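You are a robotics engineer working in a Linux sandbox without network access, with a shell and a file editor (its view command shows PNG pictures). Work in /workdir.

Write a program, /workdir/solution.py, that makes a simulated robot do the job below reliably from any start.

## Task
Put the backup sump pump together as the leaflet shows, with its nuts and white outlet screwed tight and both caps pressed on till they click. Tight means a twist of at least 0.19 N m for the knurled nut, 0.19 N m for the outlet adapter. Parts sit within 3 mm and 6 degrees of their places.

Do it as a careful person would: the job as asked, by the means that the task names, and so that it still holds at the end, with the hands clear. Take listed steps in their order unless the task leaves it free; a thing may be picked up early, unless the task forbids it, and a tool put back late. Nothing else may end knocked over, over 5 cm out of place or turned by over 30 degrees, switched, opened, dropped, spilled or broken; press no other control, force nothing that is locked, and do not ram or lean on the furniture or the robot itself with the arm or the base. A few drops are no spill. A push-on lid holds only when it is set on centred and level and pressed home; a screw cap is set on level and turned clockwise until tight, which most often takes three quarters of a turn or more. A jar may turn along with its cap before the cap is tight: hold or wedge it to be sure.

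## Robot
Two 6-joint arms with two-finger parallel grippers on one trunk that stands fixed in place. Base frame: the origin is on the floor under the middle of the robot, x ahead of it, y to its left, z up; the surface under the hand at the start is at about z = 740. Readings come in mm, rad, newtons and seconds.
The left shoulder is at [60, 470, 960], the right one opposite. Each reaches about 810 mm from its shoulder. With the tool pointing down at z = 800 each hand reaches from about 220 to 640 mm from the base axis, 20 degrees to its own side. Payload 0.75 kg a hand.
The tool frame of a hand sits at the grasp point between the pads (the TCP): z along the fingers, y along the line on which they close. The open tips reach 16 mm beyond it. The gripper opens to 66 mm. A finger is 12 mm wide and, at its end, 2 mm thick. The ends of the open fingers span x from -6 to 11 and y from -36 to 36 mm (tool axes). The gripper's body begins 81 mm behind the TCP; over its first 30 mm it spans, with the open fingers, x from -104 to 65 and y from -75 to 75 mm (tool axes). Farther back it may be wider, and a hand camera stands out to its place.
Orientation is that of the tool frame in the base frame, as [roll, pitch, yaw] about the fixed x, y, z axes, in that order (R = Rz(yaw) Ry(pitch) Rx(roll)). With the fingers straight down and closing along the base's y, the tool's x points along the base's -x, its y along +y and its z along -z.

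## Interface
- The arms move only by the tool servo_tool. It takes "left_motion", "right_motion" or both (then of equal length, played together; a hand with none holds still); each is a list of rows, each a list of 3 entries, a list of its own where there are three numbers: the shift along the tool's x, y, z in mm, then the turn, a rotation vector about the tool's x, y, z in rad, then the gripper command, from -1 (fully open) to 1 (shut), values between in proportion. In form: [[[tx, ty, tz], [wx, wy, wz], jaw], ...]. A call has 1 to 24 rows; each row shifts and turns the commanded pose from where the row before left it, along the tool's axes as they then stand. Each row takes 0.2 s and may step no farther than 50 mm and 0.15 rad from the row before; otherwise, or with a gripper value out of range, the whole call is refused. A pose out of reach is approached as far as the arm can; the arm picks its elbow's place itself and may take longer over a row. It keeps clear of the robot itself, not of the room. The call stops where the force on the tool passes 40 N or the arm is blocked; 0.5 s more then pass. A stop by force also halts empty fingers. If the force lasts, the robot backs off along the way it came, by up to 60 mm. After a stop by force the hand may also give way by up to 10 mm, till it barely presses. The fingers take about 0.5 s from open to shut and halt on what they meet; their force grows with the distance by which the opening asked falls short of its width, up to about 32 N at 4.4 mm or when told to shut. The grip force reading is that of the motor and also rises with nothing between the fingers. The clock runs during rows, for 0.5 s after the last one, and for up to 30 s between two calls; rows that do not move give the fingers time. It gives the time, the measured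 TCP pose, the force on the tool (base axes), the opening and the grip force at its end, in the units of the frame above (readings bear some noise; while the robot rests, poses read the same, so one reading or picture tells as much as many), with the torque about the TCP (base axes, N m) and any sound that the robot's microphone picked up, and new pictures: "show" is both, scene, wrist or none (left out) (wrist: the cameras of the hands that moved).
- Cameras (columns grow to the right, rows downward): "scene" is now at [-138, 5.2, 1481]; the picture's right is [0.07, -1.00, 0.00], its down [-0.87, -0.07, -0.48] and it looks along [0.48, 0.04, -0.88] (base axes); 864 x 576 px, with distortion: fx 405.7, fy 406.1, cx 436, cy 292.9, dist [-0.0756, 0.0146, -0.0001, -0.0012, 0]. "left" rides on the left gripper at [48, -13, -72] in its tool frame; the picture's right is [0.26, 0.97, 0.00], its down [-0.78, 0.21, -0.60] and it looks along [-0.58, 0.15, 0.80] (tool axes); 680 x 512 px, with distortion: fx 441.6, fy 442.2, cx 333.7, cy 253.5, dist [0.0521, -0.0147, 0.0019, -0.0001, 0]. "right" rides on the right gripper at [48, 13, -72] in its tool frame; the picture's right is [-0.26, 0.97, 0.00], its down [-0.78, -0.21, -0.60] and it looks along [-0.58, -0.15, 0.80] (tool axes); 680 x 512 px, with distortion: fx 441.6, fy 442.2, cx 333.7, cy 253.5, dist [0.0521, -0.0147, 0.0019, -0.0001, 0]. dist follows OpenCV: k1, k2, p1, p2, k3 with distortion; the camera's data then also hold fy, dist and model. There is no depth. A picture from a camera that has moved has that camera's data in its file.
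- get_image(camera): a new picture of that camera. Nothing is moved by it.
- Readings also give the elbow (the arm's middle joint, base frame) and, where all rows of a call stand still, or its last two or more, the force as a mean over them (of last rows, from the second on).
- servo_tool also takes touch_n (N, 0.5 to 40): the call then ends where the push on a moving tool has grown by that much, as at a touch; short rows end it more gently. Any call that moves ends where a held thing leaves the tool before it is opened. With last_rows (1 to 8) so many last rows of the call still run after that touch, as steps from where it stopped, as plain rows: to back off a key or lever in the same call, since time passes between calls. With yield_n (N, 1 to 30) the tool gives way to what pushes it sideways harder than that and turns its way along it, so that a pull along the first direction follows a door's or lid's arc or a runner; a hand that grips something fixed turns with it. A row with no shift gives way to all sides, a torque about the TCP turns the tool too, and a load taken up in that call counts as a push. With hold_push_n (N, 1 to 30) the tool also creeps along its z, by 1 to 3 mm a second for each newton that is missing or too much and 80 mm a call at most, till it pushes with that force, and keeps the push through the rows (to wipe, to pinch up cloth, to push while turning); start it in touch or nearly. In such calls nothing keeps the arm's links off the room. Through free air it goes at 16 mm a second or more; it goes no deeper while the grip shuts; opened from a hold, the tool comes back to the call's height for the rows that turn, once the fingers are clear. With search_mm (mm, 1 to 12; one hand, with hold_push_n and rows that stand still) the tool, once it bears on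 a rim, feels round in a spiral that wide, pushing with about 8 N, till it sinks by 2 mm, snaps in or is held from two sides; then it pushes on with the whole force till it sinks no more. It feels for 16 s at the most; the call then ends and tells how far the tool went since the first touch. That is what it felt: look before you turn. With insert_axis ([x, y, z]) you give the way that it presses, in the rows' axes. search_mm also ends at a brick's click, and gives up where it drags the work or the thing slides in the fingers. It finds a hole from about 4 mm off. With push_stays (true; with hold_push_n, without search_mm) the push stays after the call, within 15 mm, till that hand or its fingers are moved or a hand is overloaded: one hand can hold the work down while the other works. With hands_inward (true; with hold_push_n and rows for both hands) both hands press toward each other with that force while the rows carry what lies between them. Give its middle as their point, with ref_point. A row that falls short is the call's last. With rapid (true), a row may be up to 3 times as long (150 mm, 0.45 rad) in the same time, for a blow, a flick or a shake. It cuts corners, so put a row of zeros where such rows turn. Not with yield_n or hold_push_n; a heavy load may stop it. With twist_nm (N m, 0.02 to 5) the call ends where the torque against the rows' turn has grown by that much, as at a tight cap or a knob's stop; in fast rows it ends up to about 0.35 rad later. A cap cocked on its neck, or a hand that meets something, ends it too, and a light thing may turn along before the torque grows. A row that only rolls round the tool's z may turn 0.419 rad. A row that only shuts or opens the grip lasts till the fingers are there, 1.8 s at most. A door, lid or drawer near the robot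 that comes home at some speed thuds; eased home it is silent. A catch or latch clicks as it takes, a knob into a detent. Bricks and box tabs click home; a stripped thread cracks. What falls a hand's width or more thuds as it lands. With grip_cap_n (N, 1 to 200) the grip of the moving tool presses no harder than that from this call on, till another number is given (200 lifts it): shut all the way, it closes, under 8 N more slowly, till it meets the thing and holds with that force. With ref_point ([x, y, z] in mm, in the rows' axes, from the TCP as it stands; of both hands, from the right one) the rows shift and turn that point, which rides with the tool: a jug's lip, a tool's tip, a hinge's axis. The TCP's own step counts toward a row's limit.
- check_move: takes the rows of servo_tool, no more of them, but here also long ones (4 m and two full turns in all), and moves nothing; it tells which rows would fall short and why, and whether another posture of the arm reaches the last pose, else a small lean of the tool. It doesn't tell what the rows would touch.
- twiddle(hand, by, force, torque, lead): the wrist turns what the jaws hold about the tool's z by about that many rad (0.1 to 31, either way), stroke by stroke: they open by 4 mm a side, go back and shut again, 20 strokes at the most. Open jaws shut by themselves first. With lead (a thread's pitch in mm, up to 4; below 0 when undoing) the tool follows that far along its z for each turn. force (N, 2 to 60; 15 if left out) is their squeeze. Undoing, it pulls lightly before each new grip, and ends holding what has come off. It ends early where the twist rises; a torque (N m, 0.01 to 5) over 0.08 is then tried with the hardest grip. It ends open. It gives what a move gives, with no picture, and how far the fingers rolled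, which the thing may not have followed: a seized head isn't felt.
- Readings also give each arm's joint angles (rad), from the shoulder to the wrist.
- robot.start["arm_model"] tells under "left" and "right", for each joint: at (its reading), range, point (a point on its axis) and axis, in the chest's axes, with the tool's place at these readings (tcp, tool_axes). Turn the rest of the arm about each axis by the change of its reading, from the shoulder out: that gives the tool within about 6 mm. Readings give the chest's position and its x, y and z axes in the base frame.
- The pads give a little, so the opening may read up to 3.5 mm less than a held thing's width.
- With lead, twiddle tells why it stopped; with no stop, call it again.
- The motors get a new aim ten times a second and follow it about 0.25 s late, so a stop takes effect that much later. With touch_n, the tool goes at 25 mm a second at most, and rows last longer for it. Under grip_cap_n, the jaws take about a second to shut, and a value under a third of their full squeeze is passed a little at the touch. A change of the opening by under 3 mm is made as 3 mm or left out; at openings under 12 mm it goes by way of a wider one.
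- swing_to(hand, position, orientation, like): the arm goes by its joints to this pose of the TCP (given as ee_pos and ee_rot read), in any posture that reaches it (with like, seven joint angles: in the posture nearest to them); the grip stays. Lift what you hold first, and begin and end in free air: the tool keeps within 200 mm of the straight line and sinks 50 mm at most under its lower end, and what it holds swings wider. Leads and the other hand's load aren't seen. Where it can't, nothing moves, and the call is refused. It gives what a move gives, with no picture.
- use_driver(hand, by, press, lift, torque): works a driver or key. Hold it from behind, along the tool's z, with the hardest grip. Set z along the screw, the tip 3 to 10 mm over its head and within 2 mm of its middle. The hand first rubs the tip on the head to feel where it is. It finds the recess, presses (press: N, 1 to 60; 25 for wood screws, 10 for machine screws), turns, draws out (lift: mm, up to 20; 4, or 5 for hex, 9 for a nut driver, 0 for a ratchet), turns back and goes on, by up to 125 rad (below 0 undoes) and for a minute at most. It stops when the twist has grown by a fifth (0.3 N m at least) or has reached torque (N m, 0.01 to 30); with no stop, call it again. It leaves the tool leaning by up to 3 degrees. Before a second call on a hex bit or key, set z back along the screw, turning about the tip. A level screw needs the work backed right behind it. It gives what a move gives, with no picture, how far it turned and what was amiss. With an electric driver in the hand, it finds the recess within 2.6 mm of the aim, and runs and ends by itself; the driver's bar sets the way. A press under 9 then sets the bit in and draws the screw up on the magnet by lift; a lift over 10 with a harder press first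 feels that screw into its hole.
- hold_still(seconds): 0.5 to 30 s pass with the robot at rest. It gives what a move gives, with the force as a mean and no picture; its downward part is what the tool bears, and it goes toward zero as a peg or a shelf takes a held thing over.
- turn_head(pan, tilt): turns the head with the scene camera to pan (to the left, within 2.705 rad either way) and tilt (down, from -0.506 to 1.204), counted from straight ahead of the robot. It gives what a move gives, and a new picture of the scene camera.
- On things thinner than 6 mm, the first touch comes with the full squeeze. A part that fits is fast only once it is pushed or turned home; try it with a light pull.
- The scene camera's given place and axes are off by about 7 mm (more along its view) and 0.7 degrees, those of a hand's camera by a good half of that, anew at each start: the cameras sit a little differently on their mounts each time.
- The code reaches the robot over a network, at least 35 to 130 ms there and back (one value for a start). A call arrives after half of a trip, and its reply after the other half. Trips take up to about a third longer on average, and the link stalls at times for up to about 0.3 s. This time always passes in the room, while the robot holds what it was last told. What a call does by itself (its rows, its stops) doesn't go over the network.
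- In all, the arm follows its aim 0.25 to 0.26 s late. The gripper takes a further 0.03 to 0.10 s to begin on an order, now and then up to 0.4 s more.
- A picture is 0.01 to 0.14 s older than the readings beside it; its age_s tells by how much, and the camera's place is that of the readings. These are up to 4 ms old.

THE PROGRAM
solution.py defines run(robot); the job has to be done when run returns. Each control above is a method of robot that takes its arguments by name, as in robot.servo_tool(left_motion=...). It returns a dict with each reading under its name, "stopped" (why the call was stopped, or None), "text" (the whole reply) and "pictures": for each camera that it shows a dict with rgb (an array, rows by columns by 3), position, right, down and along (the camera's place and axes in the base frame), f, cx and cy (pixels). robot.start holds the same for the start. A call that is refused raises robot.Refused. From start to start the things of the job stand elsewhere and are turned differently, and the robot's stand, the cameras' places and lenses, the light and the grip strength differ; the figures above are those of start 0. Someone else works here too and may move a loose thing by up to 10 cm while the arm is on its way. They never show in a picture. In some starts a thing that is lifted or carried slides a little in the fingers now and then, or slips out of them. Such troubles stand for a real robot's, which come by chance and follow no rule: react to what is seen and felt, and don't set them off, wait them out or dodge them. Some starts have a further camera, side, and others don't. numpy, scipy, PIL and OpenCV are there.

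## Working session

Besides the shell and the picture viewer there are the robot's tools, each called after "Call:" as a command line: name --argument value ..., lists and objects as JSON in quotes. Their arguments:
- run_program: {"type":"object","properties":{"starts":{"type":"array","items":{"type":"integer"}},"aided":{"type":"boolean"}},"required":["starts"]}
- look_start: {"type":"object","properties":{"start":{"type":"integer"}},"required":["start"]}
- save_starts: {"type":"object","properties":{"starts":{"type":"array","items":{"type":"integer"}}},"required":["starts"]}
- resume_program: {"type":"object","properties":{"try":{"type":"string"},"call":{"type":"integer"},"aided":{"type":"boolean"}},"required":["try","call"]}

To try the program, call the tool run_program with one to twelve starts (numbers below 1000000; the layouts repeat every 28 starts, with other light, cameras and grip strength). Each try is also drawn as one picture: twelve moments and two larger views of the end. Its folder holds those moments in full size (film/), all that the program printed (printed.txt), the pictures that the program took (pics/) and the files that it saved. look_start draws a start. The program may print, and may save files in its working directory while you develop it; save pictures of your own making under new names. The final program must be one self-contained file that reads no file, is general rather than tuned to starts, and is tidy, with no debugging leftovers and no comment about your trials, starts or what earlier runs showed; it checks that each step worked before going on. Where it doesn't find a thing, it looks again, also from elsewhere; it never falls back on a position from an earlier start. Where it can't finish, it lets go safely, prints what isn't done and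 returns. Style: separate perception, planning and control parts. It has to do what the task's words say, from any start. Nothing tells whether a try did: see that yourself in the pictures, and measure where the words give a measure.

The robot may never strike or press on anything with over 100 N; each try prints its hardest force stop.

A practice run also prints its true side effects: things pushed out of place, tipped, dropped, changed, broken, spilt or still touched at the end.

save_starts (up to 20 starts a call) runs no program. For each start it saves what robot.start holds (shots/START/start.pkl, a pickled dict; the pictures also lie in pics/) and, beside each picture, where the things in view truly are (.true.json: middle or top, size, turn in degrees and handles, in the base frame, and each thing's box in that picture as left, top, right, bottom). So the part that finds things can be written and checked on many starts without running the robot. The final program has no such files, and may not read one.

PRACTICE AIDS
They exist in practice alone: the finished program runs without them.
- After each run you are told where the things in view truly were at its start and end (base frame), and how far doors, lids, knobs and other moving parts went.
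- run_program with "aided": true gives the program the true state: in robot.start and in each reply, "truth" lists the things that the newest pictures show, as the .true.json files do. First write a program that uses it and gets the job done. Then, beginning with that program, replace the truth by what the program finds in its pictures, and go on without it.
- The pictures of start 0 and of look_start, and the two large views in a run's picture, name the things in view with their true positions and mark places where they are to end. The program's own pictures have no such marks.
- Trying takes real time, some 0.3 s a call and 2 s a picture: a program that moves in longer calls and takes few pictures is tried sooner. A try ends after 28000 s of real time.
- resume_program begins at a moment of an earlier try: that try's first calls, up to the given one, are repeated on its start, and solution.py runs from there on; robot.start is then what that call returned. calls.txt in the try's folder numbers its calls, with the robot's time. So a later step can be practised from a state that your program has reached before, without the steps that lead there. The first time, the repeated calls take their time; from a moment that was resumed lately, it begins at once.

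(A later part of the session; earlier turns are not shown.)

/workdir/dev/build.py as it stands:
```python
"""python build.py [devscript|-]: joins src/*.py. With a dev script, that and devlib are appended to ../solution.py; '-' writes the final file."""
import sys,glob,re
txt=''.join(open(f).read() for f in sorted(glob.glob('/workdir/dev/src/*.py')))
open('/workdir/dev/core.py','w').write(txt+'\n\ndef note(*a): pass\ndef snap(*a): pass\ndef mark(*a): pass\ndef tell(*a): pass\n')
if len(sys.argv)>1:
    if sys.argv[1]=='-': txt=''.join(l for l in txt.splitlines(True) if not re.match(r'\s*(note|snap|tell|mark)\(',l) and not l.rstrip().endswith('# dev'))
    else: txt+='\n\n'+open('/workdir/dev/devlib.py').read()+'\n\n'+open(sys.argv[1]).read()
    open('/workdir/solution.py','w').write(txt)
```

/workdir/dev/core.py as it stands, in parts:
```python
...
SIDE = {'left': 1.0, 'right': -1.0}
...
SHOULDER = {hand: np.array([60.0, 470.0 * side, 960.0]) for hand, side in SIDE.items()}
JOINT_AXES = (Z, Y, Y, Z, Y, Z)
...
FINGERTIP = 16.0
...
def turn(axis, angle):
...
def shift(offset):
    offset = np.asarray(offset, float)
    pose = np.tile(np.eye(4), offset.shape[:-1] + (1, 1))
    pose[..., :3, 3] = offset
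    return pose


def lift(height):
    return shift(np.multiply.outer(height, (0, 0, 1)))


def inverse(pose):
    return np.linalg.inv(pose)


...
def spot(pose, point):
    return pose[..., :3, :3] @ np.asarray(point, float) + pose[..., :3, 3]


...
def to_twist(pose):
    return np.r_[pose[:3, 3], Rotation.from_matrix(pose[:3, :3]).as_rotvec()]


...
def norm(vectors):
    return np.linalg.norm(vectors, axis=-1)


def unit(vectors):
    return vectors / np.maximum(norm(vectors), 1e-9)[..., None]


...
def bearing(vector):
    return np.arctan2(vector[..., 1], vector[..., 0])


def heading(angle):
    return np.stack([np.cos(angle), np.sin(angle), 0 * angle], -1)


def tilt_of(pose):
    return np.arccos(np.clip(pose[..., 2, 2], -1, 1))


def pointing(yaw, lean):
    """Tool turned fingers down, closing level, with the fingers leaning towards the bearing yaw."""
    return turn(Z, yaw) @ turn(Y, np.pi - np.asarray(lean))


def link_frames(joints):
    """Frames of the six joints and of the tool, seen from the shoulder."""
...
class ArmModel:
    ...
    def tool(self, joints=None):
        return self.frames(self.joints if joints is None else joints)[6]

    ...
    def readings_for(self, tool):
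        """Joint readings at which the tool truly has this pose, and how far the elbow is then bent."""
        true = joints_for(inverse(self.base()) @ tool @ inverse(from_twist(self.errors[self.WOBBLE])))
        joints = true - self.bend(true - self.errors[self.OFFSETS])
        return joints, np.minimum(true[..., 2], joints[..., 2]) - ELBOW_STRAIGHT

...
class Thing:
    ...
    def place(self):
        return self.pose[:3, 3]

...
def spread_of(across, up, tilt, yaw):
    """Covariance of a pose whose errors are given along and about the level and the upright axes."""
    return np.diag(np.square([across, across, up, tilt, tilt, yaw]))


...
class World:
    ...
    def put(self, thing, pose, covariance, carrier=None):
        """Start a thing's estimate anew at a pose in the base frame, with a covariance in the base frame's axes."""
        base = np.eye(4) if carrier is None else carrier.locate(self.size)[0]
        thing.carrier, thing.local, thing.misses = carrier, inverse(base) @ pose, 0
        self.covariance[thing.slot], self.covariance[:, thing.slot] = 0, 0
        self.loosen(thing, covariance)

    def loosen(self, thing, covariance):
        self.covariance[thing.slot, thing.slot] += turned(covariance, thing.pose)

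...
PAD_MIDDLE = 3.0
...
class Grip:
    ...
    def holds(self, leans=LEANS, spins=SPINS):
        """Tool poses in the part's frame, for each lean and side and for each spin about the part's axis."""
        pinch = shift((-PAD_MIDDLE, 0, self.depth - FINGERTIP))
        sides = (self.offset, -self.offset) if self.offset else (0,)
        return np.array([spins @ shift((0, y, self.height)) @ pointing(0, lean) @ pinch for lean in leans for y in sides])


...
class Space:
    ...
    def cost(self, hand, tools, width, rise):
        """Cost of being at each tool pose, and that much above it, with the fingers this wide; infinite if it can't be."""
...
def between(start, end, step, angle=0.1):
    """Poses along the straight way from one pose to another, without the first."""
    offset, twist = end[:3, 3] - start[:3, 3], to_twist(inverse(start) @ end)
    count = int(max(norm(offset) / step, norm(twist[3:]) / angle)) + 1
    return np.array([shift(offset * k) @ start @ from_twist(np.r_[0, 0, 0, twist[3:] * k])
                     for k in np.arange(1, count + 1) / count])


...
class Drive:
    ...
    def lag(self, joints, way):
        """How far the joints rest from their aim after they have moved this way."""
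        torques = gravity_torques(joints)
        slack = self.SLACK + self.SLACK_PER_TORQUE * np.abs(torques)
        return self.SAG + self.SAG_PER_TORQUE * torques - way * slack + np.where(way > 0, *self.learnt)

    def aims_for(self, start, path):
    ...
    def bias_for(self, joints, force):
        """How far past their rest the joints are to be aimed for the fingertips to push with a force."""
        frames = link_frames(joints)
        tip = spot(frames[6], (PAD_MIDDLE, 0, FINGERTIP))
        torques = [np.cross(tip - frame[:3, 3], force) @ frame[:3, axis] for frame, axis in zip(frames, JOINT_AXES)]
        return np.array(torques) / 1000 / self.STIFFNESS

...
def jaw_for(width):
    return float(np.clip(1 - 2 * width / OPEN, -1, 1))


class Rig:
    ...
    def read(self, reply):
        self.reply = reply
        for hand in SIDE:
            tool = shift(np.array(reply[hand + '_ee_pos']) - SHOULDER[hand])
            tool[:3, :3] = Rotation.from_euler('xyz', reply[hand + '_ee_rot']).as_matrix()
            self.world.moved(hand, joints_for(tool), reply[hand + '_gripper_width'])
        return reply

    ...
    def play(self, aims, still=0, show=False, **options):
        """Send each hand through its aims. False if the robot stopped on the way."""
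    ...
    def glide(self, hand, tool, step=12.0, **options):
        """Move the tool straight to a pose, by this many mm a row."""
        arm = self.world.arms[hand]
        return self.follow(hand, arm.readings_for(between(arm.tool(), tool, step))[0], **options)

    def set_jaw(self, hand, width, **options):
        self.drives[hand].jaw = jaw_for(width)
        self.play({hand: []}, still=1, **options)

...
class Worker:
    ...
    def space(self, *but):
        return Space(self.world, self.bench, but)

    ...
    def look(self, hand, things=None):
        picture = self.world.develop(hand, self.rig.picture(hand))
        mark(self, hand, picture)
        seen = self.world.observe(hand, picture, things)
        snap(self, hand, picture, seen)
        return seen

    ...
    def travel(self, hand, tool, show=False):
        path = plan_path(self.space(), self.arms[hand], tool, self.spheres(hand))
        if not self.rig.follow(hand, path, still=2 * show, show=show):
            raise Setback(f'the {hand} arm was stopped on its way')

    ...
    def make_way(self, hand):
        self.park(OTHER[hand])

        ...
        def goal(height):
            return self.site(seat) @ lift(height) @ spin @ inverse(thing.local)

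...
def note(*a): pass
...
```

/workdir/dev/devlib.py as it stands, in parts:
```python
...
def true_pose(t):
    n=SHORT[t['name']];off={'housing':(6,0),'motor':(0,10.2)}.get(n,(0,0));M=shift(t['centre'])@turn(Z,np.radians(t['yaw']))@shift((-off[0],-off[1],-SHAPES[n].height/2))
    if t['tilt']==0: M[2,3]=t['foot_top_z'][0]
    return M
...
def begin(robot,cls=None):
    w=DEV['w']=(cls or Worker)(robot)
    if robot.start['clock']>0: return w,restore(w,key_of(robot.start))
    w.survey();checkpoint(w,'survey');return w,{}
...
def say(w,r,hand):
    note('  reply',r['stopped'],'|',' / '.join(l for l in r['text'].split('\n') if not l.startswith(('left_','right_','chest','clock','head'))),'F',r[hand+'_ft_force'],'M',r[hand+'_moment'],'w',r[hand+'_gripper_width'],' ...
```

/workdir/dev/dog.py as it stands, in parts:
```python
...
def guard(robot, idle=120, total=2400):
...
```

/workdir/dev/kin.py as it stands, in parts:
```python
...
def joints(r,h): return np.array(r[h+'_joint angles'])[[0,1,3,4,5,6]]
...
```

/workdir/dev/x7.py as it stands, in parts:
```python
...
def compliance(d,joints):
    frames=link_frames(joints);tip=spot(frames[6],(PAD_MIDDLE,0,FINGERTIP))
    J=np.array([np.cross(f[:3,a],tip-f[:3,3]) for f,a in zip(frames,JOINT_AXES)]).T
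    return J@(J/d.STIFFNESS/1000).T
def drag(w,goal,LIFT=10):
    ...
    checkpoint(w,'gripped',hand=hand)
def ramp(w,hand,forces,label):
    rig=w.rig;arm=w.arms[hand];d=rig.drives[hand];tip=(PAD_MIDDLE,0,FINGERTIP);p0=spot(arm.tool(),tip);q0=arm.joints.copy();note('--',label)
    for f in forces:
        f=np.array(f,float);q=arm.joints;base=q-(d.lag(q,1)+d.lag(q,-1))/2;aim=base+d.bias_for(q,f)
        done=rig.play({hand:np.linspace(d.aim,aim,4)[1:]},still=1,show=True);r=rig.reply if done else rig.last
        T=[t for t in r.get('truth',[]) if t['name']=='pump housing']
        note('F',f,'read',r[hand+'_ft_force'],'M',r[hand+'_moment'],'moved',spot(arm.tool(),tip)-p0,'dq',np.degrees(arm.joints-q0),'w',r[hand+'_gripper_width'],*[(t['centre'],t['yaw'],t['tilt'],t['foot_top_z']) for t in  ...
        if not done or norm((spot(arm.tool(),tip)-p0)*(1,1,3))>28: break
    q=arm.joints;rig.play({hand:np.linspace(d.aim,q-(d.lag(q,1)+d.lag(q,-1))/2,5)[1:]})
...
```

```bash
cd /workdir/dev; W=330 ./lg 025 | grep -v -E ' pic |settle|  at '
```

```text
 126.8 drag plan left (0, 528) 2.77 [  0.4 -58.5  43.6] 160.0
 152.2   reply None | left joints allow a turn about the tool's z of: [1.92, -4.189] F [7.7, -4.6, 8.3] M [0.16, 0.3, 0.02] w 34.6 q [-34.2  57.8  51.5 -12.4  60.3  63.6]
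 153.2 [real 76] CHECKPOINT gripped call 41 153.2_985_-3710
 153.2 -- lift
 154.6 F [0. 0. 8.] read [2.2, -0.2, -9.7] M [-0.13, -0.63, 0.1] moved [-0.3 -0.2 -0.1] dq [ 0.2 -0.1  0.4 -0.8 -0.4  0. ] w 34.6 ([603.0, 99.0, 782.0], -88.0, 0, [740.0, 824.0]) 
 155.9 F [ 0.  0. 12.] read [0.3, 1.4, -13.5] M [0.28, -0.45, -0.01] moved [-0.3 -0.5  0.3] dq [ 0.5 -0.3  0.9 -1.9 -0.7 -0. ] w 34.3 ([603.0, 99.0, 782.0], -88.0, 0, [740.0, 824.0]) 
 157.3 F [ 0.  0. 16.] read [1.3, -0.2, -16.5] M [0.52, -0.41, 0.23] moved [-0.6 -4.9  1.4] dq [ 0.7 -0.2  1.  -4.  -1.2 -1.4] w 34.6 ([603.0, 97.0, 782.0], -87.0, 0, [740.0, 825.0]) 
 158.7 F [ 0.  0. 20.] read [5.5, -2.3, -20.8] M [0.55, -0.39, 0.25] moved [ -0.8 -11.5   4. ] dq [ 1.  -0.1  1.2 -7.2 -2.  -2.8] w 34.6 ([603.0, 93.0, 783.0], -84.0, 1, [739.0, 828.0]) 
 160.0 F [ 0.  0. 24.] read [-4.6, 2.7, -23.2] M [0.59, -0.23, 0.02] moved [  0.7 -21.   11.2] dq [  1.6  -0.2   1.5 -12.6  -3.   -3.6] w 35.0 ([604.0, 88.0, 786.0], -80.0, 3, [737.0, 835.0]) 
 161.4 -- lift 16 radial
 162.7 F [-9.6  7.2 16. ] read [22.6, -12.9, -19.6] M [0.04, -0.59, -0.02] moved [-2.3  1.4  1.6] dq [ 0.7  0.   0.2 -2.4  1.2  1.3] w 35.0 ([600.0, 91.0, 782.0], -82.0, 0, [740.0, 824.0]) 
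 164.1 F [-12.   9.  16.] read [18.3, -9.0, -17.5] M [-0.03, -0.58, -0.07] moved [-7.7  5.1  3.9] dq [ 1.5  0.   0.2 -4.1  3.6  2.6] w 35.0 ([594.0, 93.0, 782.0], -83.0, 0, [740.0, 824.0]) 
 165.5 F [-14.4  10.8  16. ] read [20.1, -10.0, -16.7] M [-0.21, -0.53, 0.06] moved [-14.9  10.3   7.5] dq [ 2.4 -0.1  0.4 -6.   6.8  3.8] w 34.3 ([586.0, 97.0, 782.0], -85.0, 0, [740.0, 824.0]) 
 166.8 -- lift 8 radial
 168.4 stop stopped in row 4 (left hand): the force on the tool passed its limit at 42 N (the readings are from after the stop); the commanded pose is now the measured one ['chest axes: [[1.0, 0.0, 0.0], [0.0, 1.0, 0.0], [0.0, 0.0, 1.0]]', 'stops so far: 1, the hardest at 42 N', 'stopped in row 4 (left hand): the force on the to
 169.2 F [-14.4  10.8   8. ] read [-9.8, 6.4, 2.5] M [0.13, 0.14, -0.14] moved [ 3.9 15.1  7.4] dq [ 1.5 -1.2  0.9  0.3  1.5  2. ] w 0.0 ([578.0, 101.0, 782.0], -86.0, 0, [740.0, 824.0]) stopped in row 4 (left hand): the force on the tool passed i
 170.6 -- lift 16 tangential
 172.0 F [-2.4 -3.2 16. ] read [7.8, -6.0, -3.4] M [0.08, -0.1, 0.04] moved [-23.8 -59.4  42.5] dq [ -3.4  -1.7   0.  -11.5  -0.3  -0.1] w 0.0 ([578.0, 101.0, 782.0], -86.0, 0, [740.0, 824.0]) 
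```

```bash
cd /workdir/dev; python - <<'E'
s=open('x7.py').read()
a=s.index("def ramp(")
s=s[:a]+'''def pull(w,hand,goal,LIFT=15,pull=9.):
    H=w.housing;rig=w.rig;arm=w.arms[hand];d=rig.drives[hand]
    hold=inverse(H.pose)@arm.tool();w.world.put(H,H.pose,spread_of(1,1,.01,.01),arm)
    tip=(PAD_MIDDLE,0,FINGERTIP);z0=spot(arm.tool(),tip)[2];force=np.zeros(3)
    for k in range(24):
        here=shift((*H.place[:2],goal[2,3]))@turn(Z,bearing(H.pose[:3,0]));left=norm(goal[:3,3]-here[:3,3])
        if left<8: break
        tools=(between(here,goal,1.5 if k<3 else 3,.02)@hold)[:4];u=unit(goal[:3,3]-here[:3,3])
        path=arm.readings_for(tools)[0];new=pull*u+(0,0,LIFT)
        forces=force+(new-force)*np.minimum(1,np.arange(1,len(path)+1)/3)[:,None]
        aims=d.aims_for(arm.joints,path)+[d.bias_for(q,f) for q,f in zip(path,forces)];force=new
        done=rig.play({hand:aims},show=True);r=rig.reply if done else rig.last
        e=spot(tools[-1],tip)-spot(arm.tool(),tip);felt=force+np.linalg.solve(compliance(d,arm.joints),e)
        note('seg',k,'F',force,'felt',felt,'read',r[hand+'_ft_force'],'M',r[hand+'_moment'],'e',e,'dz',spot(arm.tool(),tip)[2]-z0,'dq',np.degrees(path[-1]-arm.joints),'w',arm.width,(r['stopped'] or '')[:80])
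        if not done: break
        pull=min(norm(felt[:2]),pull+4,24)
        w.world.loosen(H,spread_of(1.5,2,.04,.04));w.look(hand)
        T=[t for t in rig.reply['truth'] if t['name']=='pump housing']
        note('  housing',H.place,np.degrees(bearing(H.pose[:3,0])),np.degrees(tilt_of(H.pose)),'true',*[(true_pose(t)[:3,3],t['yaw'],t['tilt']) for t in T],'slip',to_twist(inverse(H.pose@hold)@arm.tool())*(1,1,1,57,57,57))
        if arm.width<25: break
    q=arm.joints;rest=d.aims_for(q,q[None])[0];rig.play({hand:np.linspace(d.aim,rest,7)[1:]});say(w,rig.reply,hand)
    pose=shift((*H.place[:2],goal[2,3]))@turn(Z,bearing(H.pose[:3,0]))
    rig.set_jaw(hand,53);w.world.put(H,pose,spread_of(5,.3,.003,.06))
    rig.glide(hand,lift(70)@arm.tool(),show=True);w.look(hand);note('end',H.place,np.degrees(bearing(H.pose[:3,0])),'goal',goal[:3,3],np.degrees(bearing(goal[:3,0])))
def run(robot):
    robot=guard(robot,total=1500)
    w,extra=begin(robot);goal=shift((-125,0,0))@w.housing.pose
    if 'hand' not in extra: drag(w,goal)
    pull(w,'left',goal)
'''
open('x7.py','w').write(s)
E
python build.py x7.py; grep -n hold_still ../runs/025*/calls.txt
```

```text
32:32 126.8 s hold_still
41:41 153.2 s hold_still
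```

Call:
resume_program --try "025_start21" --call 41 --aided true

```text
start 21: the program ran to its end; ended at 160 s after 5 calls; force stops 1, the hardest at 40 N; side effects: none; picture: runs/026_start21/film.png
truly, at the start (base frame, mm): pump housing middle [603.0, 99.0, 782.0], turned -88.0 degrees; impeller shaft middle [640.0, -145.0, 782.0], turned -90.0 degrees; impeller middle [519.0, 466.0, 766.0], turned 180.0 degrees; seal ring middle [455.0, 336.0, 750.0], turned -85.0 degrees; pump motor middle [605.0, 325.0, 776.0], turned -90.0 degrees; check poppet middle [462.0, -377.0, 759.0], turned -124.0 degrees; riser pipe middle [504.0, -232.0, 780.0], turned -11.0 degrees; float rod middle [640.0, -265.0, 811.0], turned -90.0 degrees; float bumper middle [382.0, -147.0, 747.0], turned -157.0 degrees; float middle [597.0, -345.0, 765.0], turned -17.0 degrees; knurled nut middle [371.0, 2.0, 748.0], turned -161.0 degrees; knurled nut middle [551.0, -89.0, 748.0], turned -19.0 degrees; knurled nut middle [364.0, 94.0, 748.0], turned -61.0 degrees; terminal cap middle [672.0, 492.0, 750.0], turned -74.0 degrees; outlet adapter middle [711.0, -352.0, 763.0], turned 178.0 degrees; float stop middle [495.0, -137.0, 749.0], turned 105.0 degrees
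truly, at the end (base frame, mm): pump housing middle [603.0, 99.0, 782.0], turned -88.0 degrees; impeller shaft middle [640.0, -145.0, 782.0], turned -90.0 degrees; impeller middle [519.0, 466.0, 766.0], turned 180.0 degrees; seal ring middle [455.0, 336.0, 750.0], turned -85.0 degrees; pump motor middle [605.0, 325.0, 776.0], turned -90.0 degrees; check poppet middle [462.0, -377.0, 759.0], turned -124.0 degrees; riser pipe middle [504.0, -232.0, 780.0], turned -11.0 degrees; float rod middle [640.0, -265.0, 811.0], turned -90.0 degrees; float bumper middle [382.0, -147.0, 747.0], turned -157.0 degrees; float middle [597.0, -345.0, 765.0], turned -17.0 degrees; knurled nut middle [371.0, 2.0, 748.0], turned -161.0 degrees; knurled nut middle [551.0, -89.0, 748.0], turned -19.0 degrees; knurled nut middle [364.0, 94.0, 748.0], turned -61.0 degrees; terminal cap middle [672.0, 492.0, 750.0], turned -74.0 degrees; outlet adapter middle [711.0, -352.0, 763.0], turned 178.0 degrees; float stop middle [495.0, -137.0, 749.0], turned 105.0 degrees
```

```bash
cd /workdir/dev; W=330 ./lg 026 | grep -v -E ' pic |settle|  at '; cat ../runs/026*/printed.txt | tail
```

```text
 154.5 stop stopped in row 4 (left hand): the force on the tool passed its limit at 40 N (the readings are from after the stop); the commanded pose is now the measured one ['chest axes: [[1.0, -0.0001, -0.0001], [0.0001, 1.0, 0.0], [0.0001, 0.0, 1.0]]', 'stops so far: 1, the hardest at 40 N', 'stopped in row 4 (left hand): the f
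 155.3 seg 0 F [-9. -0. 15.] felt [-12.4   2.4  17.2] read [-6.4, 3.9, -2.2] M [-0.16, 0.05, 0.09] e [-5.8  0.5 -0.5] dz 0.62 dq [-1.2 -0.5  0.3  3.5  0.7 -0.7] w 34.3 stopped in row 4 (left hand): the force on the tool passed its limit at 40 N (th
 157.0   reply None | left joints allow a turn about the tool's z of: [1.92, -4.189] / stops so far: 1, the hardest at 40 N F [11.2, -6.8, -6.3] M [-0.15, 0.21, -0.08] w 34.3 q [-33.3  56.7  54.4 -16.2  57.8  64.4]
 159.7 end [604.8 105.7 740.2] -87.66 goal [480.5 105.3 740.2] -87.85
```

```bash
cd /workdir/dev; python - <<'E'
s=open('x7.py').read()
a=s.index("def pull(")
s=s[:a]+'''def run(robot):
    robot=guard(robot,total=1500)
    w,extra=begin(robot);hand='left';rig=w.rig;arm=w.arms[hand];d=rig.drives[hand];tip=(PAD_MIDDLE,0,FINGERTIP);t0=arm.tool();q0=arm.joints.copy()
    u=heading(bearing(SHOULDER[hand]-t0[:3,3]));up=np.array([0,0,1.]);way=np.sign(arm.readings_for(shift(u*5)@t0)[0]-q0)
    def go(dist,f,fr):
        q=arm.readings_for(shift(u*dist)@t0)[0];aim=q-((1+fr)*d.lag(q,way)+(1-fr)*d.lag(q,-way))/2+d.bias_for(q,f)
        done=rig.play({hand:np.linspace(d.aim,aim,3)[1:]},show=True);r=rig.reply if done else rig.last
        T=[t for t in r.get('truth',[]) if t['name']=='pump housing'];R=-np.array(r[hand+'_ft_force']);m=spot(arm.tool(),tip)-spot(t0,tip)
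        note('d',dist,'F',np.array([f@u,f[2]]),'fr',fr,'read r,t,z',np.array([R@u,R@np.cross(up,u),R[2]]),'M',r[hand+'_moment'],'moved',np.array([m@u,m@np.cross(up,u),m[2]]),'dq',np.degrees(arm.joints-q0),'tau',d.STIFFNESS*(aim+(d.lag(q,1)+d.lag(q,-1))/2-arm.joints),'w',r[hand+'_gripper_width'],*[(t['centre'],t['yaw'],t['tilt']) for t in T],(r['stopped'] or '')[:30])
        return done
    note('slack torque',d.STIFFNESS*(d.lag(q0,-1)-d.lag(q0,1))/2,'way',way)
    steps=[(0,up*0,0),(0,up*7,0),(0,up*14,0),(0,up*14+u*5,0),(0,up*14+u*10,0),(0,up*14+u*10,.5),(0,up*14+u*10,1)]+[(k,up*14+u*10,1) for k in list(range(1,10))+list(range(10,60,3))]
    for st in steps:
        if not go(*st): break
    w.rig.set_jaw(hand,53)
'''
open('x8.py','w').write(s)
E
python build.py x8.py
```

```text
(no output)
```

Call:
resume_program --try "025_start21" --call 41 --aided true

```text
start 21: the program ran to its end; ended at 163 s after 10 calls; force stops 1, the hardest at 40 N; side effects: none; picture: runs/027_start21/film.png
truly, at the start (base frame, mm): pump housing middle [603.0, 99.0, 782.0], turned -88.0 degrees; impeller shaft middle [640.0, -145.0, 782.0], turned -90.0 degrees; impeller middle [519.0, 466.0, 766.0], turned 180.0 degrees; seal ring middle [455.0, 336.0, 750.0], turned -85.0 degrees; pump motor middle [605.0, 325.0, 776.0], turned -90.0 degrees; check poppet middle [462.0, -377.0, 759.0], turned -124.0 degrees; riser pipe middle [504.0, -232.0, 780.0], turned -11.0 degrees; float rod middle [640.0, -265.0, 811.0], turned -90.0 degrees; float bumper middle [382.0, -147.0, 747.0], turned -157.0 degrees; float middle [597.0, -345.0, 765.0], turned -17.0 degrees; knurled nut middle [371.0, 2.0, 748.0], turned -161.0 degrees; knurled nut middle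 [551.0, -89.0, 748.0], turned -19.0 degrees; knurled nut middle [364.0, 94.0, 748.0], turned -61.0 degrees; terminal cap middle [672.0, 492.0, 750.0], turned -74.0 degrees; outlet adapter middle [711.0, -352.0, 763.0], turned 178.0 degrees; float stop middle [495.0, -137.0, 749.0], turned 105.0 degrees
truly, at the end (base frame, mm): pump housing middle [600.0, 101.0, 782.0], turned -89.0 degrees; impeller shaft middle [640.0, -145.0, 782.0], turned -90.0 degrees; impeller middle [519.0, 466.0, 766.0], turned 180.0 degrees; seal ring middle [455.0, 336.0, 750.0], turned -85.0 degrees; pump motor middle [605.0, 325.0, 776.0], turned -90.0 degrees; check poppet middle [462.0, -377.0, 759.0], turned -124.0 degrees; riser pipe middle [504.0, -232.0, 780.0], turned -11.0 degrees; float rod middle [640.0, -265.0, 811.0], turned -90.0 degrees; float bumper middle [382.0, -147.0, 747.0], turned -157.0 degrees; float middle [597.0, -345.0, 765.0], turned -17.0 degrees; knurled nut middle [371.0, 2.0, 748.0], turned -161.0 degrees; knurled nut middle [551.0, -89.0, 748.0], turned -19.0 degrees; knurled nut middle [364.0, 94.0, 748.0], turned -61.0 degrees; terminal cap middle [672.0, 492.0, 750.0], turned -74.0 degrees; outlet adapter middle [711.0, -352.0, 763.0], turned 178.0 degrees; float stop middle [495.0, -137.0, 749.0], turned 105.0 degrees
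```

```bash
cd /workdir/dev; W=330 ./lg 027 | grep -v -E ' pic |settle|  at '; cat ../runs/027*/printed.txt | tail
```

```text
 153.2 slack torque [0.1 4.5 1.5 0.  0.1 0. ] way [ 1. -1.  1. -1. -1.  1.]
 154.2 d 0 F [0. 0.] fr 0 read r,t,z [12.2  0.9 -2.6] M [0.17, 0.17, 0.01] moved [ 0.  -0.   0.2] dq [ 0.  -0.2  0.5 -0.1 -0.4 -0.4] tau [-0.   1.1 -1.8  0.   0.3  0.1] w 34.6 ([603.0, 99.0, 782.0], -88.0, 0) 
 155.2 d 0 F [0. 7.] fr 0 read r,t,z [-1.   0.5  7.8] M [0.09, -0.68, 0.2] moved [-0.1  0.2  0.2] dq [ 0.1 -0.2  0.5 -0.6 -0.5 -0.2] tau [-0.1 -3.3 -4.2 -0.1  0.   0. ] w 34.6 ([603.0, 99.0, 782.0], -88.0, 0) 
 156.1 d 0 F [ 0. 14.] fr 0 read r,t,z [-7.8 -0.4 14.1] M [0.18, -0.65, 0.08] moved [0.  0.4 0.3] dq [ 0.3 -0.2  0.5 -1.2 -0.4 -0.2] tau [-0.2 -7.7 -6.6 -0.3 -0.2  0. ] w 34.6 ([603.0, 99.0, 782.0], -88.0, 0) 
 157.1 d 0 F [ 5. 14.] fr 0 read r,t,z [13.   0.  15.5] M [0.03, -0.62, 0.21] moved [0.3 0.7 0.2] dq [ 0.3 -0.2  0.6 -1.4 -0.4 -0.1] tau [-0.3 -6.5 -5.6 -0.1  0.8  0. ] w 34.3 ([603.0, 99.0, 782.0], -88.0, 0) 
 158.1 d 0 F [10. 14.] fr 0 read r,t,z [19.2  1.3 15.3] M [-0.31, -0.62, 0.29] moved [1.9 0.4 0.8] dq [ 0.4 -0.3  0.6 -1.3  0.1 -0. ] tau [-0.3 -5.1 -3.9 -0.   1.5 -0. ] w 34.6 ([602.0, 100.0, 782.0], -89.0, 0) 
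 159.0 d 0 F [10. 14.] fr 0.5 read r,t,z [10.1 -0.6 20. ] M [-0.23, -0.47, 0.07] moved [ 3.9 -0.   1.1] dq [ 0.4 -0.3  0.5 -1.1  0.9  0.2] tau [-0.3 -7.4 -2.6 -0.1  1.  -0. ] w 34.6 ([601.0, 100.0, 782.0], -89.0, 0) 
 160.0 d 0 F [10. 14.] fr 1 read r,t,z [30.3  2.4 16.5] M [0.17, -0.16, -0.11] moved [ 4.4 -0.3  1.2] dq [ 0.4 -0.4  0.6 -1.1  0.8  0.2] tau [-0.3 -9.1 -2.6 -0.1  0.9 -0.1] w 34.6 ([600.0, 101.0, 782.0], -89.0, 0) 
 161.4 stop stopped in row 2 (left hand): the force on the tool passed its limit at 40 N (the readings are from after the stop); the commanded pose is now the measured one ['chest axes: [[1.0, 0.0, -0.0002], [0.0, 1.0, 0.0], [0.0002, 0.0, 1.0]]', 'stops so far: 1, the hardest at 40 N', 'stopped in row 2 (left hand): the force on
 162.2 d 1 F [10. 14.] fr 1 read r,t,z [ 0.3 -0.4  2.8] M [0.07, 0.29, -0.16] moved [ 4.1 -0.6  1.2] dq [ 0.5 -0.6  1.2 -1.4  0.2  0.5] tau [-0.4 -9.3 -2.6 -0.1  1.2 -0.1] w 34.3 ([600.0, 101.0, 782.0], -89.0, 0) stopped in row 2 (left hand): 
```

```bash
cd /workdir/dev; cat > x6.py <<'E'
TIP=np.array((PAD_MIDDLE,0,FINGERTIP))
def wall_holds():
    leans=np.radians([-30,-20,-10,0,10,20,30])
    return np.array([turn(Z,np.arange(48)*np.pi/24)@shift((0,y,26))@turn(X,np.sign(-y)*0.07)@pointing(0,l)@shift(-TIP) for l in leans for y in(58.5,-58.5)]).reshape(-1,4,4)
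def jac(joints):
    frames=link_frames(joints);tip=spot(frames[6],TIP)
    return np.array([np.r_[np.cross(f[:3,a],tip-f[:3,3]),f[:3,a]] for f,a in zip(frames,JOINT_AXES)]).T
def stroke(w,goal,force,first,LIFT=3):
    H=w.housing;rig=w.rig;sp=w.space();holds=wall_holds();u=unit((goal[:3,3]-H.place)*(1,1,0));dist=min(45,norm(goal[:3,3]-H.place))
    lead=1-unit((spot(H.pose@holds,TIP)-H.place)*(1,1,0))@u
    costs=np.array([sp.cost(h,H.pose@holds,53,40)+20*lead for h in SIDE])
    if first is not None: costs+=1.5*norm((holds-first[1])[:,:3,:3].reshape(-1,9))+np.array([[9*(h!=first[0])] for h in SIDE])
    i=np.unravel_index(costs.argmin(),costs.shape)
    hand=list(SIDE)[i[0]];hold=holds[i[1]];arm=w.arms[hand];d=rig.drives[hand];note('drag plan',hand,i,costs.min(),hold[:3,3],np.degrees(tilt_of(hold)))
    w.make_way(hand);d.jaw=jaw_for(53)
    if first is None: w.travel(hand,lift(80)@H.pose@hold,show=True);w.look(hand)
    rig.glide(hand,lift(32)@H.pose@hold,still=1,show=True);w.look(hand)
    rig.glide(hand,H.pose@hold,step=7,still=1)
    rig.set_jaw(hand,0);q0=arm.joints.copy();a0=d.aim.copy();p0=spot(arm.tool(),TIP);w0=arm.width
    J=jac(q0);use=[0,3,4,5];r=heading(q0[0]);A=np.array([J[0],J[1],J[5],r@J[3:]])[:,use];dq=np.zeros(6);dq[use]=np.linalg.solve(A,np.r_[u[:2]*dist,0,0])
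    F=force*u+(0,0,LIFT);share=np.array([1,.8,.8,1,1,1]);base=q0-(d.lag(q0,1)+d.lag(q0,-1))/2
    aims=[base+k*dq+f*share*d.bias_for(q0+k*dq,F) for k,f in zip((0,0,0,0,.2,.4,.6,.8,1),(.25,.5,.75,1,1,1,1,1,1))]
    done=rig.play({hand:aims},still=1,show=True);r_=rig.reply if done else rig.last
    m=spot(arm.tool(),TIP)-p0;w.world.loosen(H,spread_of(25,.1,.001,.1))
    felt=force+(dist*u-m)@r/(u@r)*.8
    note('stroke F',force,'felt',felt,'read',r_[hand+'_ft_force'],'M',r_[hand+'_moment'],'want',u*dist,'moved',m,'dq plan',np.degrees(dq),'got',np.degrees(arm.joints-q0),'w',w0,arm.width,(r_['stopped'] or '')[:60])
    q=arm.joints;rig.play({hand:np.linspace(d.aim,q-(d.lag(q,1)+d.lag(q,-1))/2,4)[1:]});m=spot(arm.tool(),TIP)-p0
    rig.set_jaw(hand,53);w.world.put(H,shift(m*(1,1,0))@H.pose,spread_of(5,.3,.003,.08))
    rig.glide(hand,lift(32)@arm.tool(),show=True);w.look(hand)
    T=[t for t in rig.reply['truth'] if t['name']=='pump housing']
    note('  relaxed',m,'housing',H.place,np.degrees(bearing(H.pose[:3,0])),'true',*[(true_pose(t)[:3,3],t['yaw'],t['tilt']) for t in T])
    return (hand,hold),np.clip(felt,force-4,force+4)
def run(robot):
    robot=guard(robot,total=1500)
    w,extra=begin(robot);goal=shift((-135,0,0))@w.housing.pose;first=None;force=20
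    for k in range(7):
        if norm(goal[:3,3]-w.housing.place)<12: break
        first,force=stroke(w,goal,force,first)
E
python build.py x6.py
```

```text
(no output)
```

Call:
resume_program --try "024_start21" --call 32 --aided true

```text
start 21: the program ran to its end; ended at 221 s after 61 calls; force stops 1, the hardest at 40 N; side effects: none; picture: runs/028_start21/film.png
truly, at the start (base frame, mm): pump housing middle [603.0, 99.0, 782.0], turned -88.0 degrees; impeller shaft middle [640.0, -145.0, 782.0], turned -90.0 degrees; impeller middle [519.0, 466.0, 766.0], turned 180.0 degrees; seal ring middle [455.0, 336.0, 750.0], turned -85.0 degrees; pump motor middle [605.0, 325.0, 776.0], turned -90.0 degrees; check poppet middle [462.0, -377.0, 759.0], turned -124.0 degrees; riser pipe middle [504.0, -232.0, 780.0], turned -11.0 degrees; float rod middle [640.0, -265.0, 811.0], turned -90.0 degrees; float bumper middle [382.0, -147.0, 747.0], turned -157.0 degrees; float middle [597.0, -345.0, 765.0], turned -17.0 degrees; knurled nut middle [371.0, 2.0, 748.0], turned -161.0 degrees; knurled nut middle [551.0, -89.0, 748.0], turned -19.0 degrees; knurled nut middle [364.0, 94.0, 748.0], turned -61.0 degrees; terminal cap middle [672.0, 492.0, 750.0], turned -74.0 degrees; outlet adapter middle [711.0, -352.0, 763.0], turned 178.0 degrees; float stop middle [495.0, -137.0, 749.0], turned 105.0 degrees
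truly, at the end (base frame, mm): pump housing middle [506.0, 95.0, 782.0], turned -68.0 degrees; impeller shaft middle [640.0, -145.0, 782.0], turned -90.0 degrees; impeller middle [519.0, 466.0, 766.0], turned 180.0 degrees; seal ring middle [455.0, 336.0, 750.0], turned -85.0 degrees; pump motor middle [605.0, 325.0, 776.0], turned -90.0 degrees; check poppet middle [462.0, -377.0, 759.0], turned -124.0 degrees; riser pipe middle [504.0, -232.0, 780.0], turned -11.0 degrees; float rod middle [640.0, -265.0, 811.0], turned -90.0 degrees; float bumper middle [382.0, -147.0, 747.0], turned -157.0 degrees; float middle [597.0, -345.0, 765.0], turned -17.0 degrees; knurled nut middle [371.0, 2.0, 748.0], turned -161.0 degrees; knurled nut middle [551.0, -89.0, 748.0], turned -19.0 degrees; knurled nut middle [364.0, 94.0, 748.0], turned -61.0 degrees; terminal cap middle [672.0, 492.0, 750.0], turned -74.0 degrees; outlet adapter middle [711.0, -352.0, 763.0], turned 178.0 degrees; float stop middle [495.0, -137.0, 749.0], turned 105.0 degrees
```

```bash
cd /workdir/dev; W=380 ./lg 028 | grep -v -E ' pic |settle|  at '; cat ../runs/028*/printed.txt | tail
```

```text
 126.8 drag plan left (0, 432) 1.44 [  0.2 -59.6  42.2] 169.23
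 153.1 stop stopped in row 5 (left hand): the arm was blocked; the commanded pose is now the measured one ['chest axes: [[1.0, -0.0001, 0.0003], [0.0001, 1.0, -0.0001], [-0.0003, 0.0001, 1.0]]', 'stops so far: 1', 'stopped in row 5 (left hand): the arm was blocked; the commanded pose is now the measured one']
 153.8 stroke F 20 felt 46.96 read [-11.5, 8.2, 6.6] M [0.13, 0.3, 0.28] want [-45.   0.   0.] moved [-14.2  -3.7   2.6] dq plan [-2.7  0.   0.   0.5  9.6 -2.8] got [ 1.7 -0.5  1.1 -8.3  2.1 -0.3] w 35.0 34.6 stopped in row 5 (left hand): the arm was blocked; the comma
 157.1   relaxed [-14.3  -3.7   2.6] housing [591.2 104.5 740.1] -85.85 true (array([588.6, 105. , 740. ]), -86.0, 0)
 157.1 drag plan left (0, 432) 1.33 [  0.2 -59.6  42.2] 169.23
 163.5 stop stopped in row 5 (left hand): the arm was blocked; the commanded pose is now the measured one ['chest axes: [[1.0, -0.0003, 0.0005], [0.0003, 1.0, -0.0001], [-0.0005, 0.0001, 1.0]]', 'stops so far: 2', 'stopped in row 5 (left hand): the arm was blocked; the commanded pose is now the measured one']
 164.3 stroke F 24.0 felt 50.46 read [-4.6, 2.9, 10.0] M [0.11, 0.19, 0.32] want [-45.    0.3   0. ] moved [-18.4  -7.9   4.7] dq plan [-2.8  0.   0.   0.4  9.5 -2.9] got [ 1.  -0.3  0.  -7.9  3.3 -2. ] w 35.0 34.6 stopped in row 5 (left hand): the arm was blocked; the comma
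 167.6   relaxed [-18.4  -7.9   4.7] housing [572.8 101.1 740.1] -81.55 true (array([570.2, 102.9, 740. ]), -82.0, 0)
 167.6 drag plan left (0, 383) 1.43 [ -4.8 -59.5  42. ] 175.99
 174.5 stop stopped in row 6 (left hand): the arm was blocked; the commanded pose is now the measured one ['chest axes: [[1.0, -0.0001, 0.0002], [0.0001, 1.0, -0.0001], [-0.0002, 0.0001, 1.0]]', 'stops so far: 3', 'stopped in row 6 (left hand): the arm was blocked; the commanded pose is now the measured one']
 175.3 stroke F 28.0 felt 53.98 read [-18.7, 14.6, 4.7] M [-0.08, -0.05, 0.07] want [-45.    1.9   0. ] moved [-19.2  -6.8   2.2] dq plan [-2.9  0.   0.  -0.4  9.6 -1.3] got [ 1.1 -0.8  1.2 -8.   1.8  1.9] w 34.0 32.7 stopped in row 6 (left hand): the arm was blocked; the comma
 178.5   relaxed [-19.2  -6.8   2.2] housing [554.   99.2 740.1] -76.27 true (array([551.7, 101.8, 740. ]), -77.0, 0)
 178.5 drag plan left (0, 382) 1.18 [-12.5 -58.4  42. ] 175.99
 185.2 stop stopped in row 5 (left hand): the force on the tool passed its limit at 40 N (the readings are from after the stop); the commanded pose is now the measured one ['chest axes: [[1.0, 0.0, 0.0001], [0.0, 1.0, 0.0], [-0.0001, 0.0, 1.0]]', 'stops so far: 4, the hardest at 40 N', 'stopped in row 5 (left hand): the force on the tool passed its limit at 40 N (the readings a
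 185.9 stroke F 32.0 felt 63.2 read [-1.9, 0.9, 3.4] M [0.05, 0.53, 0.18] want [-44.9   3.3   0. ] moved [-9.5 -3.3  1.5] dq plan [-2.9  0.   0.  -0.5  9.7 -1.3] got [ 1.5 -0.8  1.2 -6.7  0.2  0.3] w 33.7 32.3 stopped in row 5 (left hand): the force on the tool passed i
 189.2   relaxed [-9.5 -3.3  1.5] housing [545.2  98.8 739.9] -75.19 true (array([542.4, 101.8, 740. ]), -75.0, 0)
 189.2 drag plan left (0, 382) 0.94 [-12.5 -58.4  42. ] 175.99
 195.4 stop stopped in row 6 (left hand): the arm was blocked; the commanded pose is now the measured one ['chest axes: [[1.0, 0.0, 0.0002], [0.0, 1.0, 0.0], [-0.0002, 0.0, 1.0]]', 'stops so far: 5, the hardest at 40 N', 'stopped in row 6 (left hand): the arm was blocked; the commanded pose is now the measured one']
 196.2 stroke F 36.0 felt 66.48 read [-2.2, 1.8, 4.4] M [0.03, 0.21, 0.05] want [-44.8   4.    0. ] moved [-10.7  -3.2   1.5] dq plan [-3.   0.   0.  -0.6  9.7 -1.3] got [ 1.7 -0.1 -0.1 -7.7  1.8  0.4] w 33.7 32.7 stopped in row 6 (left hand): the arm was blocked; the comma
 199.4   relaxed [-10.7  -3.3   1.6] housing [534.4  98.7 740.1] -73.53 true (array([532.3, 101.8, 740. ]), -74.0, 0)
 199.4 drag plan left (0, 382) 1.02 [-12.5 -58.4  42. ] 175.99
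 206.0 stop stopped in row 6 (left hand): the arm was blocked (hand on something outside); the commanded pose is now the measured one ['chest axes: [[1.0, -0.0001, 0.0], [0.0001, 1.0, 0.0], [0.0, 0.0, 1.0]]', 'stops so far: 6, the hardest at 40 N', 'stopped in row 6 (left hand): the arm was blocked (hand on something outside); the commanded pose is now the measured one']
 206.8 stroke F 40.0 felt 68.88 read [-9.7, 8.1, -0.9] M [-0.22, -0.49, 0.02] want [-44.8   4.7   0. ] moved [-14.2  -4.4   2.6] dq plan [-3.   0.   0.  -0.6  9.7 -1.3] got [  2.2  -0.2  -0.2 -10.    2.5   1.3] w 33.7 33.0 stopped in row 6 (left hand): the arm was blocked (hand on s
 210.0   relaxed [-14.2  -4.4   2.6] housing [520.7  97.8 740. ] -71.56 true (array([518.1, 100.7, 740. ]), -72.0, 0)
 210.0 drag plan left (0, 381) 1.21 [-20.  -56.2  42. ] 175.99
 216.9 stop stopped in row 6 (left hand): the arm was blocked; the commanded pose is now the measured one ['chest axes: [[1.0, 0.0, 0.0001], [0.0, 1.0, 0.0], [-0.0001, 0.0, 1.0]]', 'stops so far: 7, the hardest at 40 N', 'stopped in row 6 (left hand): the arm was blocked; the commanded pose is now the measured one']
 217.7 stroke F 44.0 felt 73.36 read [-6.3, 3.9, 2.7] M [0.04, 0.17, 0.19] want [-44.5   6.7   0. ] moved [-15.2  -5.5   1.9] dq plan [-2.9  0.   0.  -0.7  9.9 -1.2] got [ 1.7 -0.4  0.4 -9.2  1.7  0.6] w 35.0 34.6 stopped in row 6 (left hand): the arm was blocked; the comma
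 220.9   relaxed [-15.1  -5.6   1.9] housing [506.6  96.3 739.5] -70.84 true (array([503.8, 100.6, 740. ]), -68.0, 0)
```

```bash
cd /workdir/dev; python - <<'E'
s=open('x6.py').read()
s=s.replace("LIFT=3","LIFT=17").replace("dist=min(45,","dist=min(40,")
s=s.replace("""w.look(hand)
    rig.glide(hand,lift(32)@H.pose@hold,still=1,show=True);w.look(hand)
""","""w.look(hand);rig.glide(hand,lift(32)@H.pose@hold,still=1,show=True);w.look(hand)
""")
s=s.replace("share=np.array([1,.8,.8,1,1,1])","share=1")
s=s.replace("zip((0,0,0,0,.2,.4,.6,.8,1),(.25,.5,.75,1,1,1,1,1,1))","zip((0,0,.2,.4,.6,.8,1),(.4,.8,1,1,1,1,1))")
s=s.replace("rig.set_jaw(hand,53);w.world.put","rig.set_jaw(hand,53,show=True);w.world.put").replace("rig.glide(hand,lift(32)@arm.tool(),show=True);w.look(hand)","w.look(hand)")
s=s.replace("np.clip(felt,force-4,force+4)","force").replace("force=20","force=9").replace("first,force=stroke(w,goal,force,first)","first,force=stroke(w,goal,force,first,(17,17,13,13,21,21,17)[k])\n    w.rig.glide(first[0],lift(60)@w.arms[first[0]].tool())")
open('x6.py','w').write(s)
E
python build.py x6.py
```

```text
(no output)
```

Call:
resume_program --try "024_start21" --call 32 --aided true

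```text
start 21: the program ran to its end; ended at 202 s after 47 calls; force stops 3, the hardest at 40 N; side effects: none; picture: runs/029_start21/film.png
truly, at the start (base frame, mm): pump housing middle [603.0, 99.0, 782.0], turned -88.0 degrees; impeller shaft middle [640.0, -145.0, 782.0], turned -90.0 degrees; impeller middle [519.0, 466.0, 766.0], turned 180.0 degrees; seal ring middle [455.0, 336.0, 750.0], turned -85.0 degrees; pump motor middle [605.0, 325.0, 776.0], turned -90.0 degrees; check poppet middle [462.0, -377.0, 759.0], turned -124.0 degrees; riser pipe middle [504.0, -232.0, 780.0], turned -11.0 degrees; float rod middle [640.0, -265.0, 811.0], turned -90.0 degrees; float bumper middle [382.0, -147.0, 747.0], turned -157.0 degrees; float middle [597.0, -345.0, 765.0], turned -17.0 degrees; knurled nut middle [371.0, 2.0, 748.0], turned -161.0 degrees; knurled nut middle [551.0, -89.0, 748.0], turned -19.0 degrees; knurled nut middle [364.0, 94.0, 748.0], turned -61.0 degrees; terminal cap middle [672.0, 492.0, 750.0], turned -74.0 degrees; outlet adapter middle [711.0, -352.0, 763.0], turned 178.0 degrees; float stop middle [495.0, -137.0, 749.0], turned 105.0 degrees
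truly, at the end (base frame, mm): pump housing middle [472.0, 105.0, 782.0], turned -75.0 degrees; impeller shaft middle [640.0, -145.0, 782.0], turned -90.0 degrees; impeller middle [519.0, 466.0, 766.0], turned 180.0 degrees; seal ring middle [455.0, 336.0, 750.0], turned -85.0 degrees; pump motor middle [605.0, 325.0, 776.0], turned -90.0 degrees; check poppet middle [462.0, -377.0, 759.0], turned -124.0 degrees; riser pipe middle [504.0, -232.0, 780.0], turned -11.0 degrees; float rod middle [640.0, -265.0, 811.0], turned -90.0 degrees; float bumper middle [382.0, -147.0, 747.0], turned -157.0 degrees; float middle [597.0, -345.0, 765.0], turned -17.0 degrees; knurled nut middle [371.0, 2.0, 748.0], turned -161.0 degrees; knurled nut middle [551.0, -89.0, 748.0], turned -19.0 degrees; knurled nut middle [364.0, 94.0, 748.0], turned -61.0 degrees; terminal cap middle [672.0, 492.0, 750.0], turned -74.0 degrees; outlet adapter middle [711.0, -352.0, 763.0], turned 178.0 degrees; float stop middle [495.0, -137.0, 749.0], turned 105.0 degrees
```

```bash
cd /workdir/dev; W=380 ./lg 029 | grep -v -E ' pic |settle|  at '; cat ../runs/029*/printed.txt | tail
```

```text
 126.8 drag plan left (0, 432) 1.44 [  0.2 -59.6  42.2] 169.23
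 152.7 stop stopped in row 4 (left hand): the force on the tool passed its limit at 40 N (the readings are from after the stop); the commanded pose is now the measured one ['chest axes: [[1.0, 0.0, 0.0002], [0.0, 1.0, -0.0001], [-0.0002, 0.0001, 1.0]]', 'stops so far: 1, the hardest at 40 N', 'stopped in row 4 (left hand): the force on the tool passed its limit at 40 N (the rea
 153.4 stroke F 9 felt 38.01 read [-1.5, 1.0, 3.8] M [0.13, 0.79, -0.02] want [-40.   0.   0.] moved [-4.3 -0.7  1.6] dq plan [-2.4  0.   0.   0.4  8.5 -2.5] got [ 0.9 -0.3  0.6 -3.7  0.6  1.2] w 35.0 34.6 stopped in row 4 (left hand): the force on the tool passed i
 155.5   relaxed [-4.3 -0.7  1.7] housing [601.1 105.7 740.1] -87.08 true (array([598.7, 106. , 740. ]), -87.0, 0)
 155.5 drag plan left (0, 432) 1.3 [  0.2 -59.6  42.2] 169.23
 160.5 stop stopped in row 8 (left hand): the force on the tool passed its limit at 40 N (the readings are from after the stop); the commanded pose is now the measured one ['chest axes: [[1.0, 0.0001, 0.0002], [-0.0001, 1.0, -0.0001], [-0.0002, 0.0001, 1.0]]', 'stops so far: 2, the hardest at 40 N', 'stopped in row 8 (left hand): the force on the tool passed its limit at 40 N (
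 161.3 stroke F 9 felt 22.86 read [-5.8, 3.6, 4.1] M [0.09, -0.27, 0.09] want [-40.   -0.1   0. ] moved [-21.6   1.4   7.1] dq plan [-2.5  0.   0.   0.4  8.5 -2.6] got [ 0.2 -0.2 -1.2 -3.7  6.9 -0.7] w 35.0 34.6 stopped in row 8 (left hand): the force on the tool passed i
 163.4   relaxed [-21.7   1.4   7.2] housing [579.5 108.1 740.1] -85.22 true (array([576.5, 108. , 740. ]), -85.0, 0)
 163.4 drag plan left (0, 432) 1.3 [  0.2 -59.6  42.2] 169.23
 168.2 stroke F 9 felt 18.3 read [29.1, -6.8, -11.6] M [-0.21, -0.86, -0.11] want [-40.  -1.   0.] moved [-27.2   0.7   8.1] dq plan [-2.7  0.   0.   0.4  8.2 -2.7] got [-0.2 -0.  -1.8 -3.8  8.7 -1. ] w 35.0 35.0 
 170.3   relaxed [-29.8   0.1   8.9] housing [549.6 110.  740. ] -81.99 true (array([547.2, 110.9, 740. ]), -82.0, 0)
 170.3 drag plan left (0, 336) 1.28 [  3.  -59.6  42. ] 175.99
 175.2 stroke F 9 felt 14.77 read [31.9, -8.3, -9.9] M [-0.09, -0.71, -0.32] want [-39.9  -2.3   0. ] moved [-27.8   3.1   8.1] dq plan [-3.   0.   0.  -0.4  7.6 -1.7] got [-0.5 -0.1 -1.5 -3.5  8.1 -0.3] w 35.3 34.6 
 177.2   relaxed [-29.8   2.6   9.1] housing [520.2 112.1 740. ] -80.69 true (array([518.1, 112.9, 740. ]), -81.0, 0)
 177.2 drag plan left (0, 336) 0.84 [  3.  -59.6  42. ] 175.99
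 181.4 stop stopped in row 7 (left hand): the force on the tool passed its limit at 40 N (the readings are from after the stop); the commanded pose is now the measured one ['chest axes: [[1.0, 0.0, 0.0003], [0.0, 1.0, -0.0001], [-0.0003, 0.0001, 1.0]]', 'stops so far: 3, the hardest at 40 N', 'stopped in row 7 (left hand): the force on the tool passed its limit at 40 N (the rea
 182.2 stroke F 9 felt 26.88 read [-1.9, -0.2, 7.5] M [0.23, 0.24, 0.02] want [-39.6  -5.4   0. ] moved [-15.4  -0.4   3.9] dq plan [-3.4  0.   0.  -0.5  6.8 -2.2] got [-0.2 -0.2 -0.5 -2.8  3.8  0.3] w 35.0 34.3 stopped in row 7 (left hand): the force on the tool passed i
 184.3   relaxed [-15.5  -0.3   3.9] housing [504.5 113.4 740. ] -78.99 true (array([502.9, 113.9, 740. ]), -79.0, 0)
 184.3 drag plan left (0, 336) 0.84 [  3.  -59.6  42. ] 175.99
 189.0 stop stopped in row 8 (left hand): the arm was blocked; the commanded pose is now the measured one ['chest axes: [[1.0, 0.0, 0.0002], [0.0, 1.0, 0.0], [-0.0002, 0.0, 1.0]]', 'stops so far: 4, the hardest at 40 N', 'stopped in row 8 (left hand): the arm was blocked; the commanded pose is now the measured one']
 189.8 stroke F 9 felt 21.28 read [-4.4, 3.6, 4.9] M [0.22, 0.44, 0.09] want [-34.1  -8.    0. ] moved [-17.8  -3.3   6.2] dq plan [-3.3  0.   0.  -0.3  5.1 -2.4] got [-0.6 -0.2 -1.  -3.   4.5 -1.1] w 35.0 34.3 stopped in row 8 (left hand): the arm was blocked; the comma
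 191.9   relaxed [-17.9  -3.3   6.3] housing [486.9 111.7 740. ] -76.9 true (array([484.7, 112.8, 740. ]), -77.0, 0)
 191.9 drag plan left (0, 336) 1.01 [  3.  -59.6  42. ] 175.99
 196.9 stop stopped in row 8 (left hand): the arm was blocked; the commanded pose is now the measured one ['chest axes: [[1.0, 0.0, 0.0001], [0.0, 1.0, 0.0], [-0.0001, 0.0, 1.0]]', 'stops so far: 5, the hardest at 40 N', 'stopped in row 8 (left hand): the arm was blocked; the commanded pose is now the measured one']
 197.6 stroke F 9 felt 13.29 read [0.1, -1.6, 4.1] M [0.06, 0.66, 0.03] want [-16.4  -6.3   0. ] moved [-14.   -6.6   3. ] dq plan [-1.8  0.   0.  -0.1  1.9 -1.5] got [-0.2 -0.4  0.1 -3.9  1.5 -1.5] w 35.0 34.3 stopped in row 8 (left hand): the arm was blocked; the comma
 199.7   relaxed [-14.   -6.6   3. ] housing [472.2 109.1 740. ] -74.31 true (array([470.4, 110.8, 740. ]), -75.0, 0)
```

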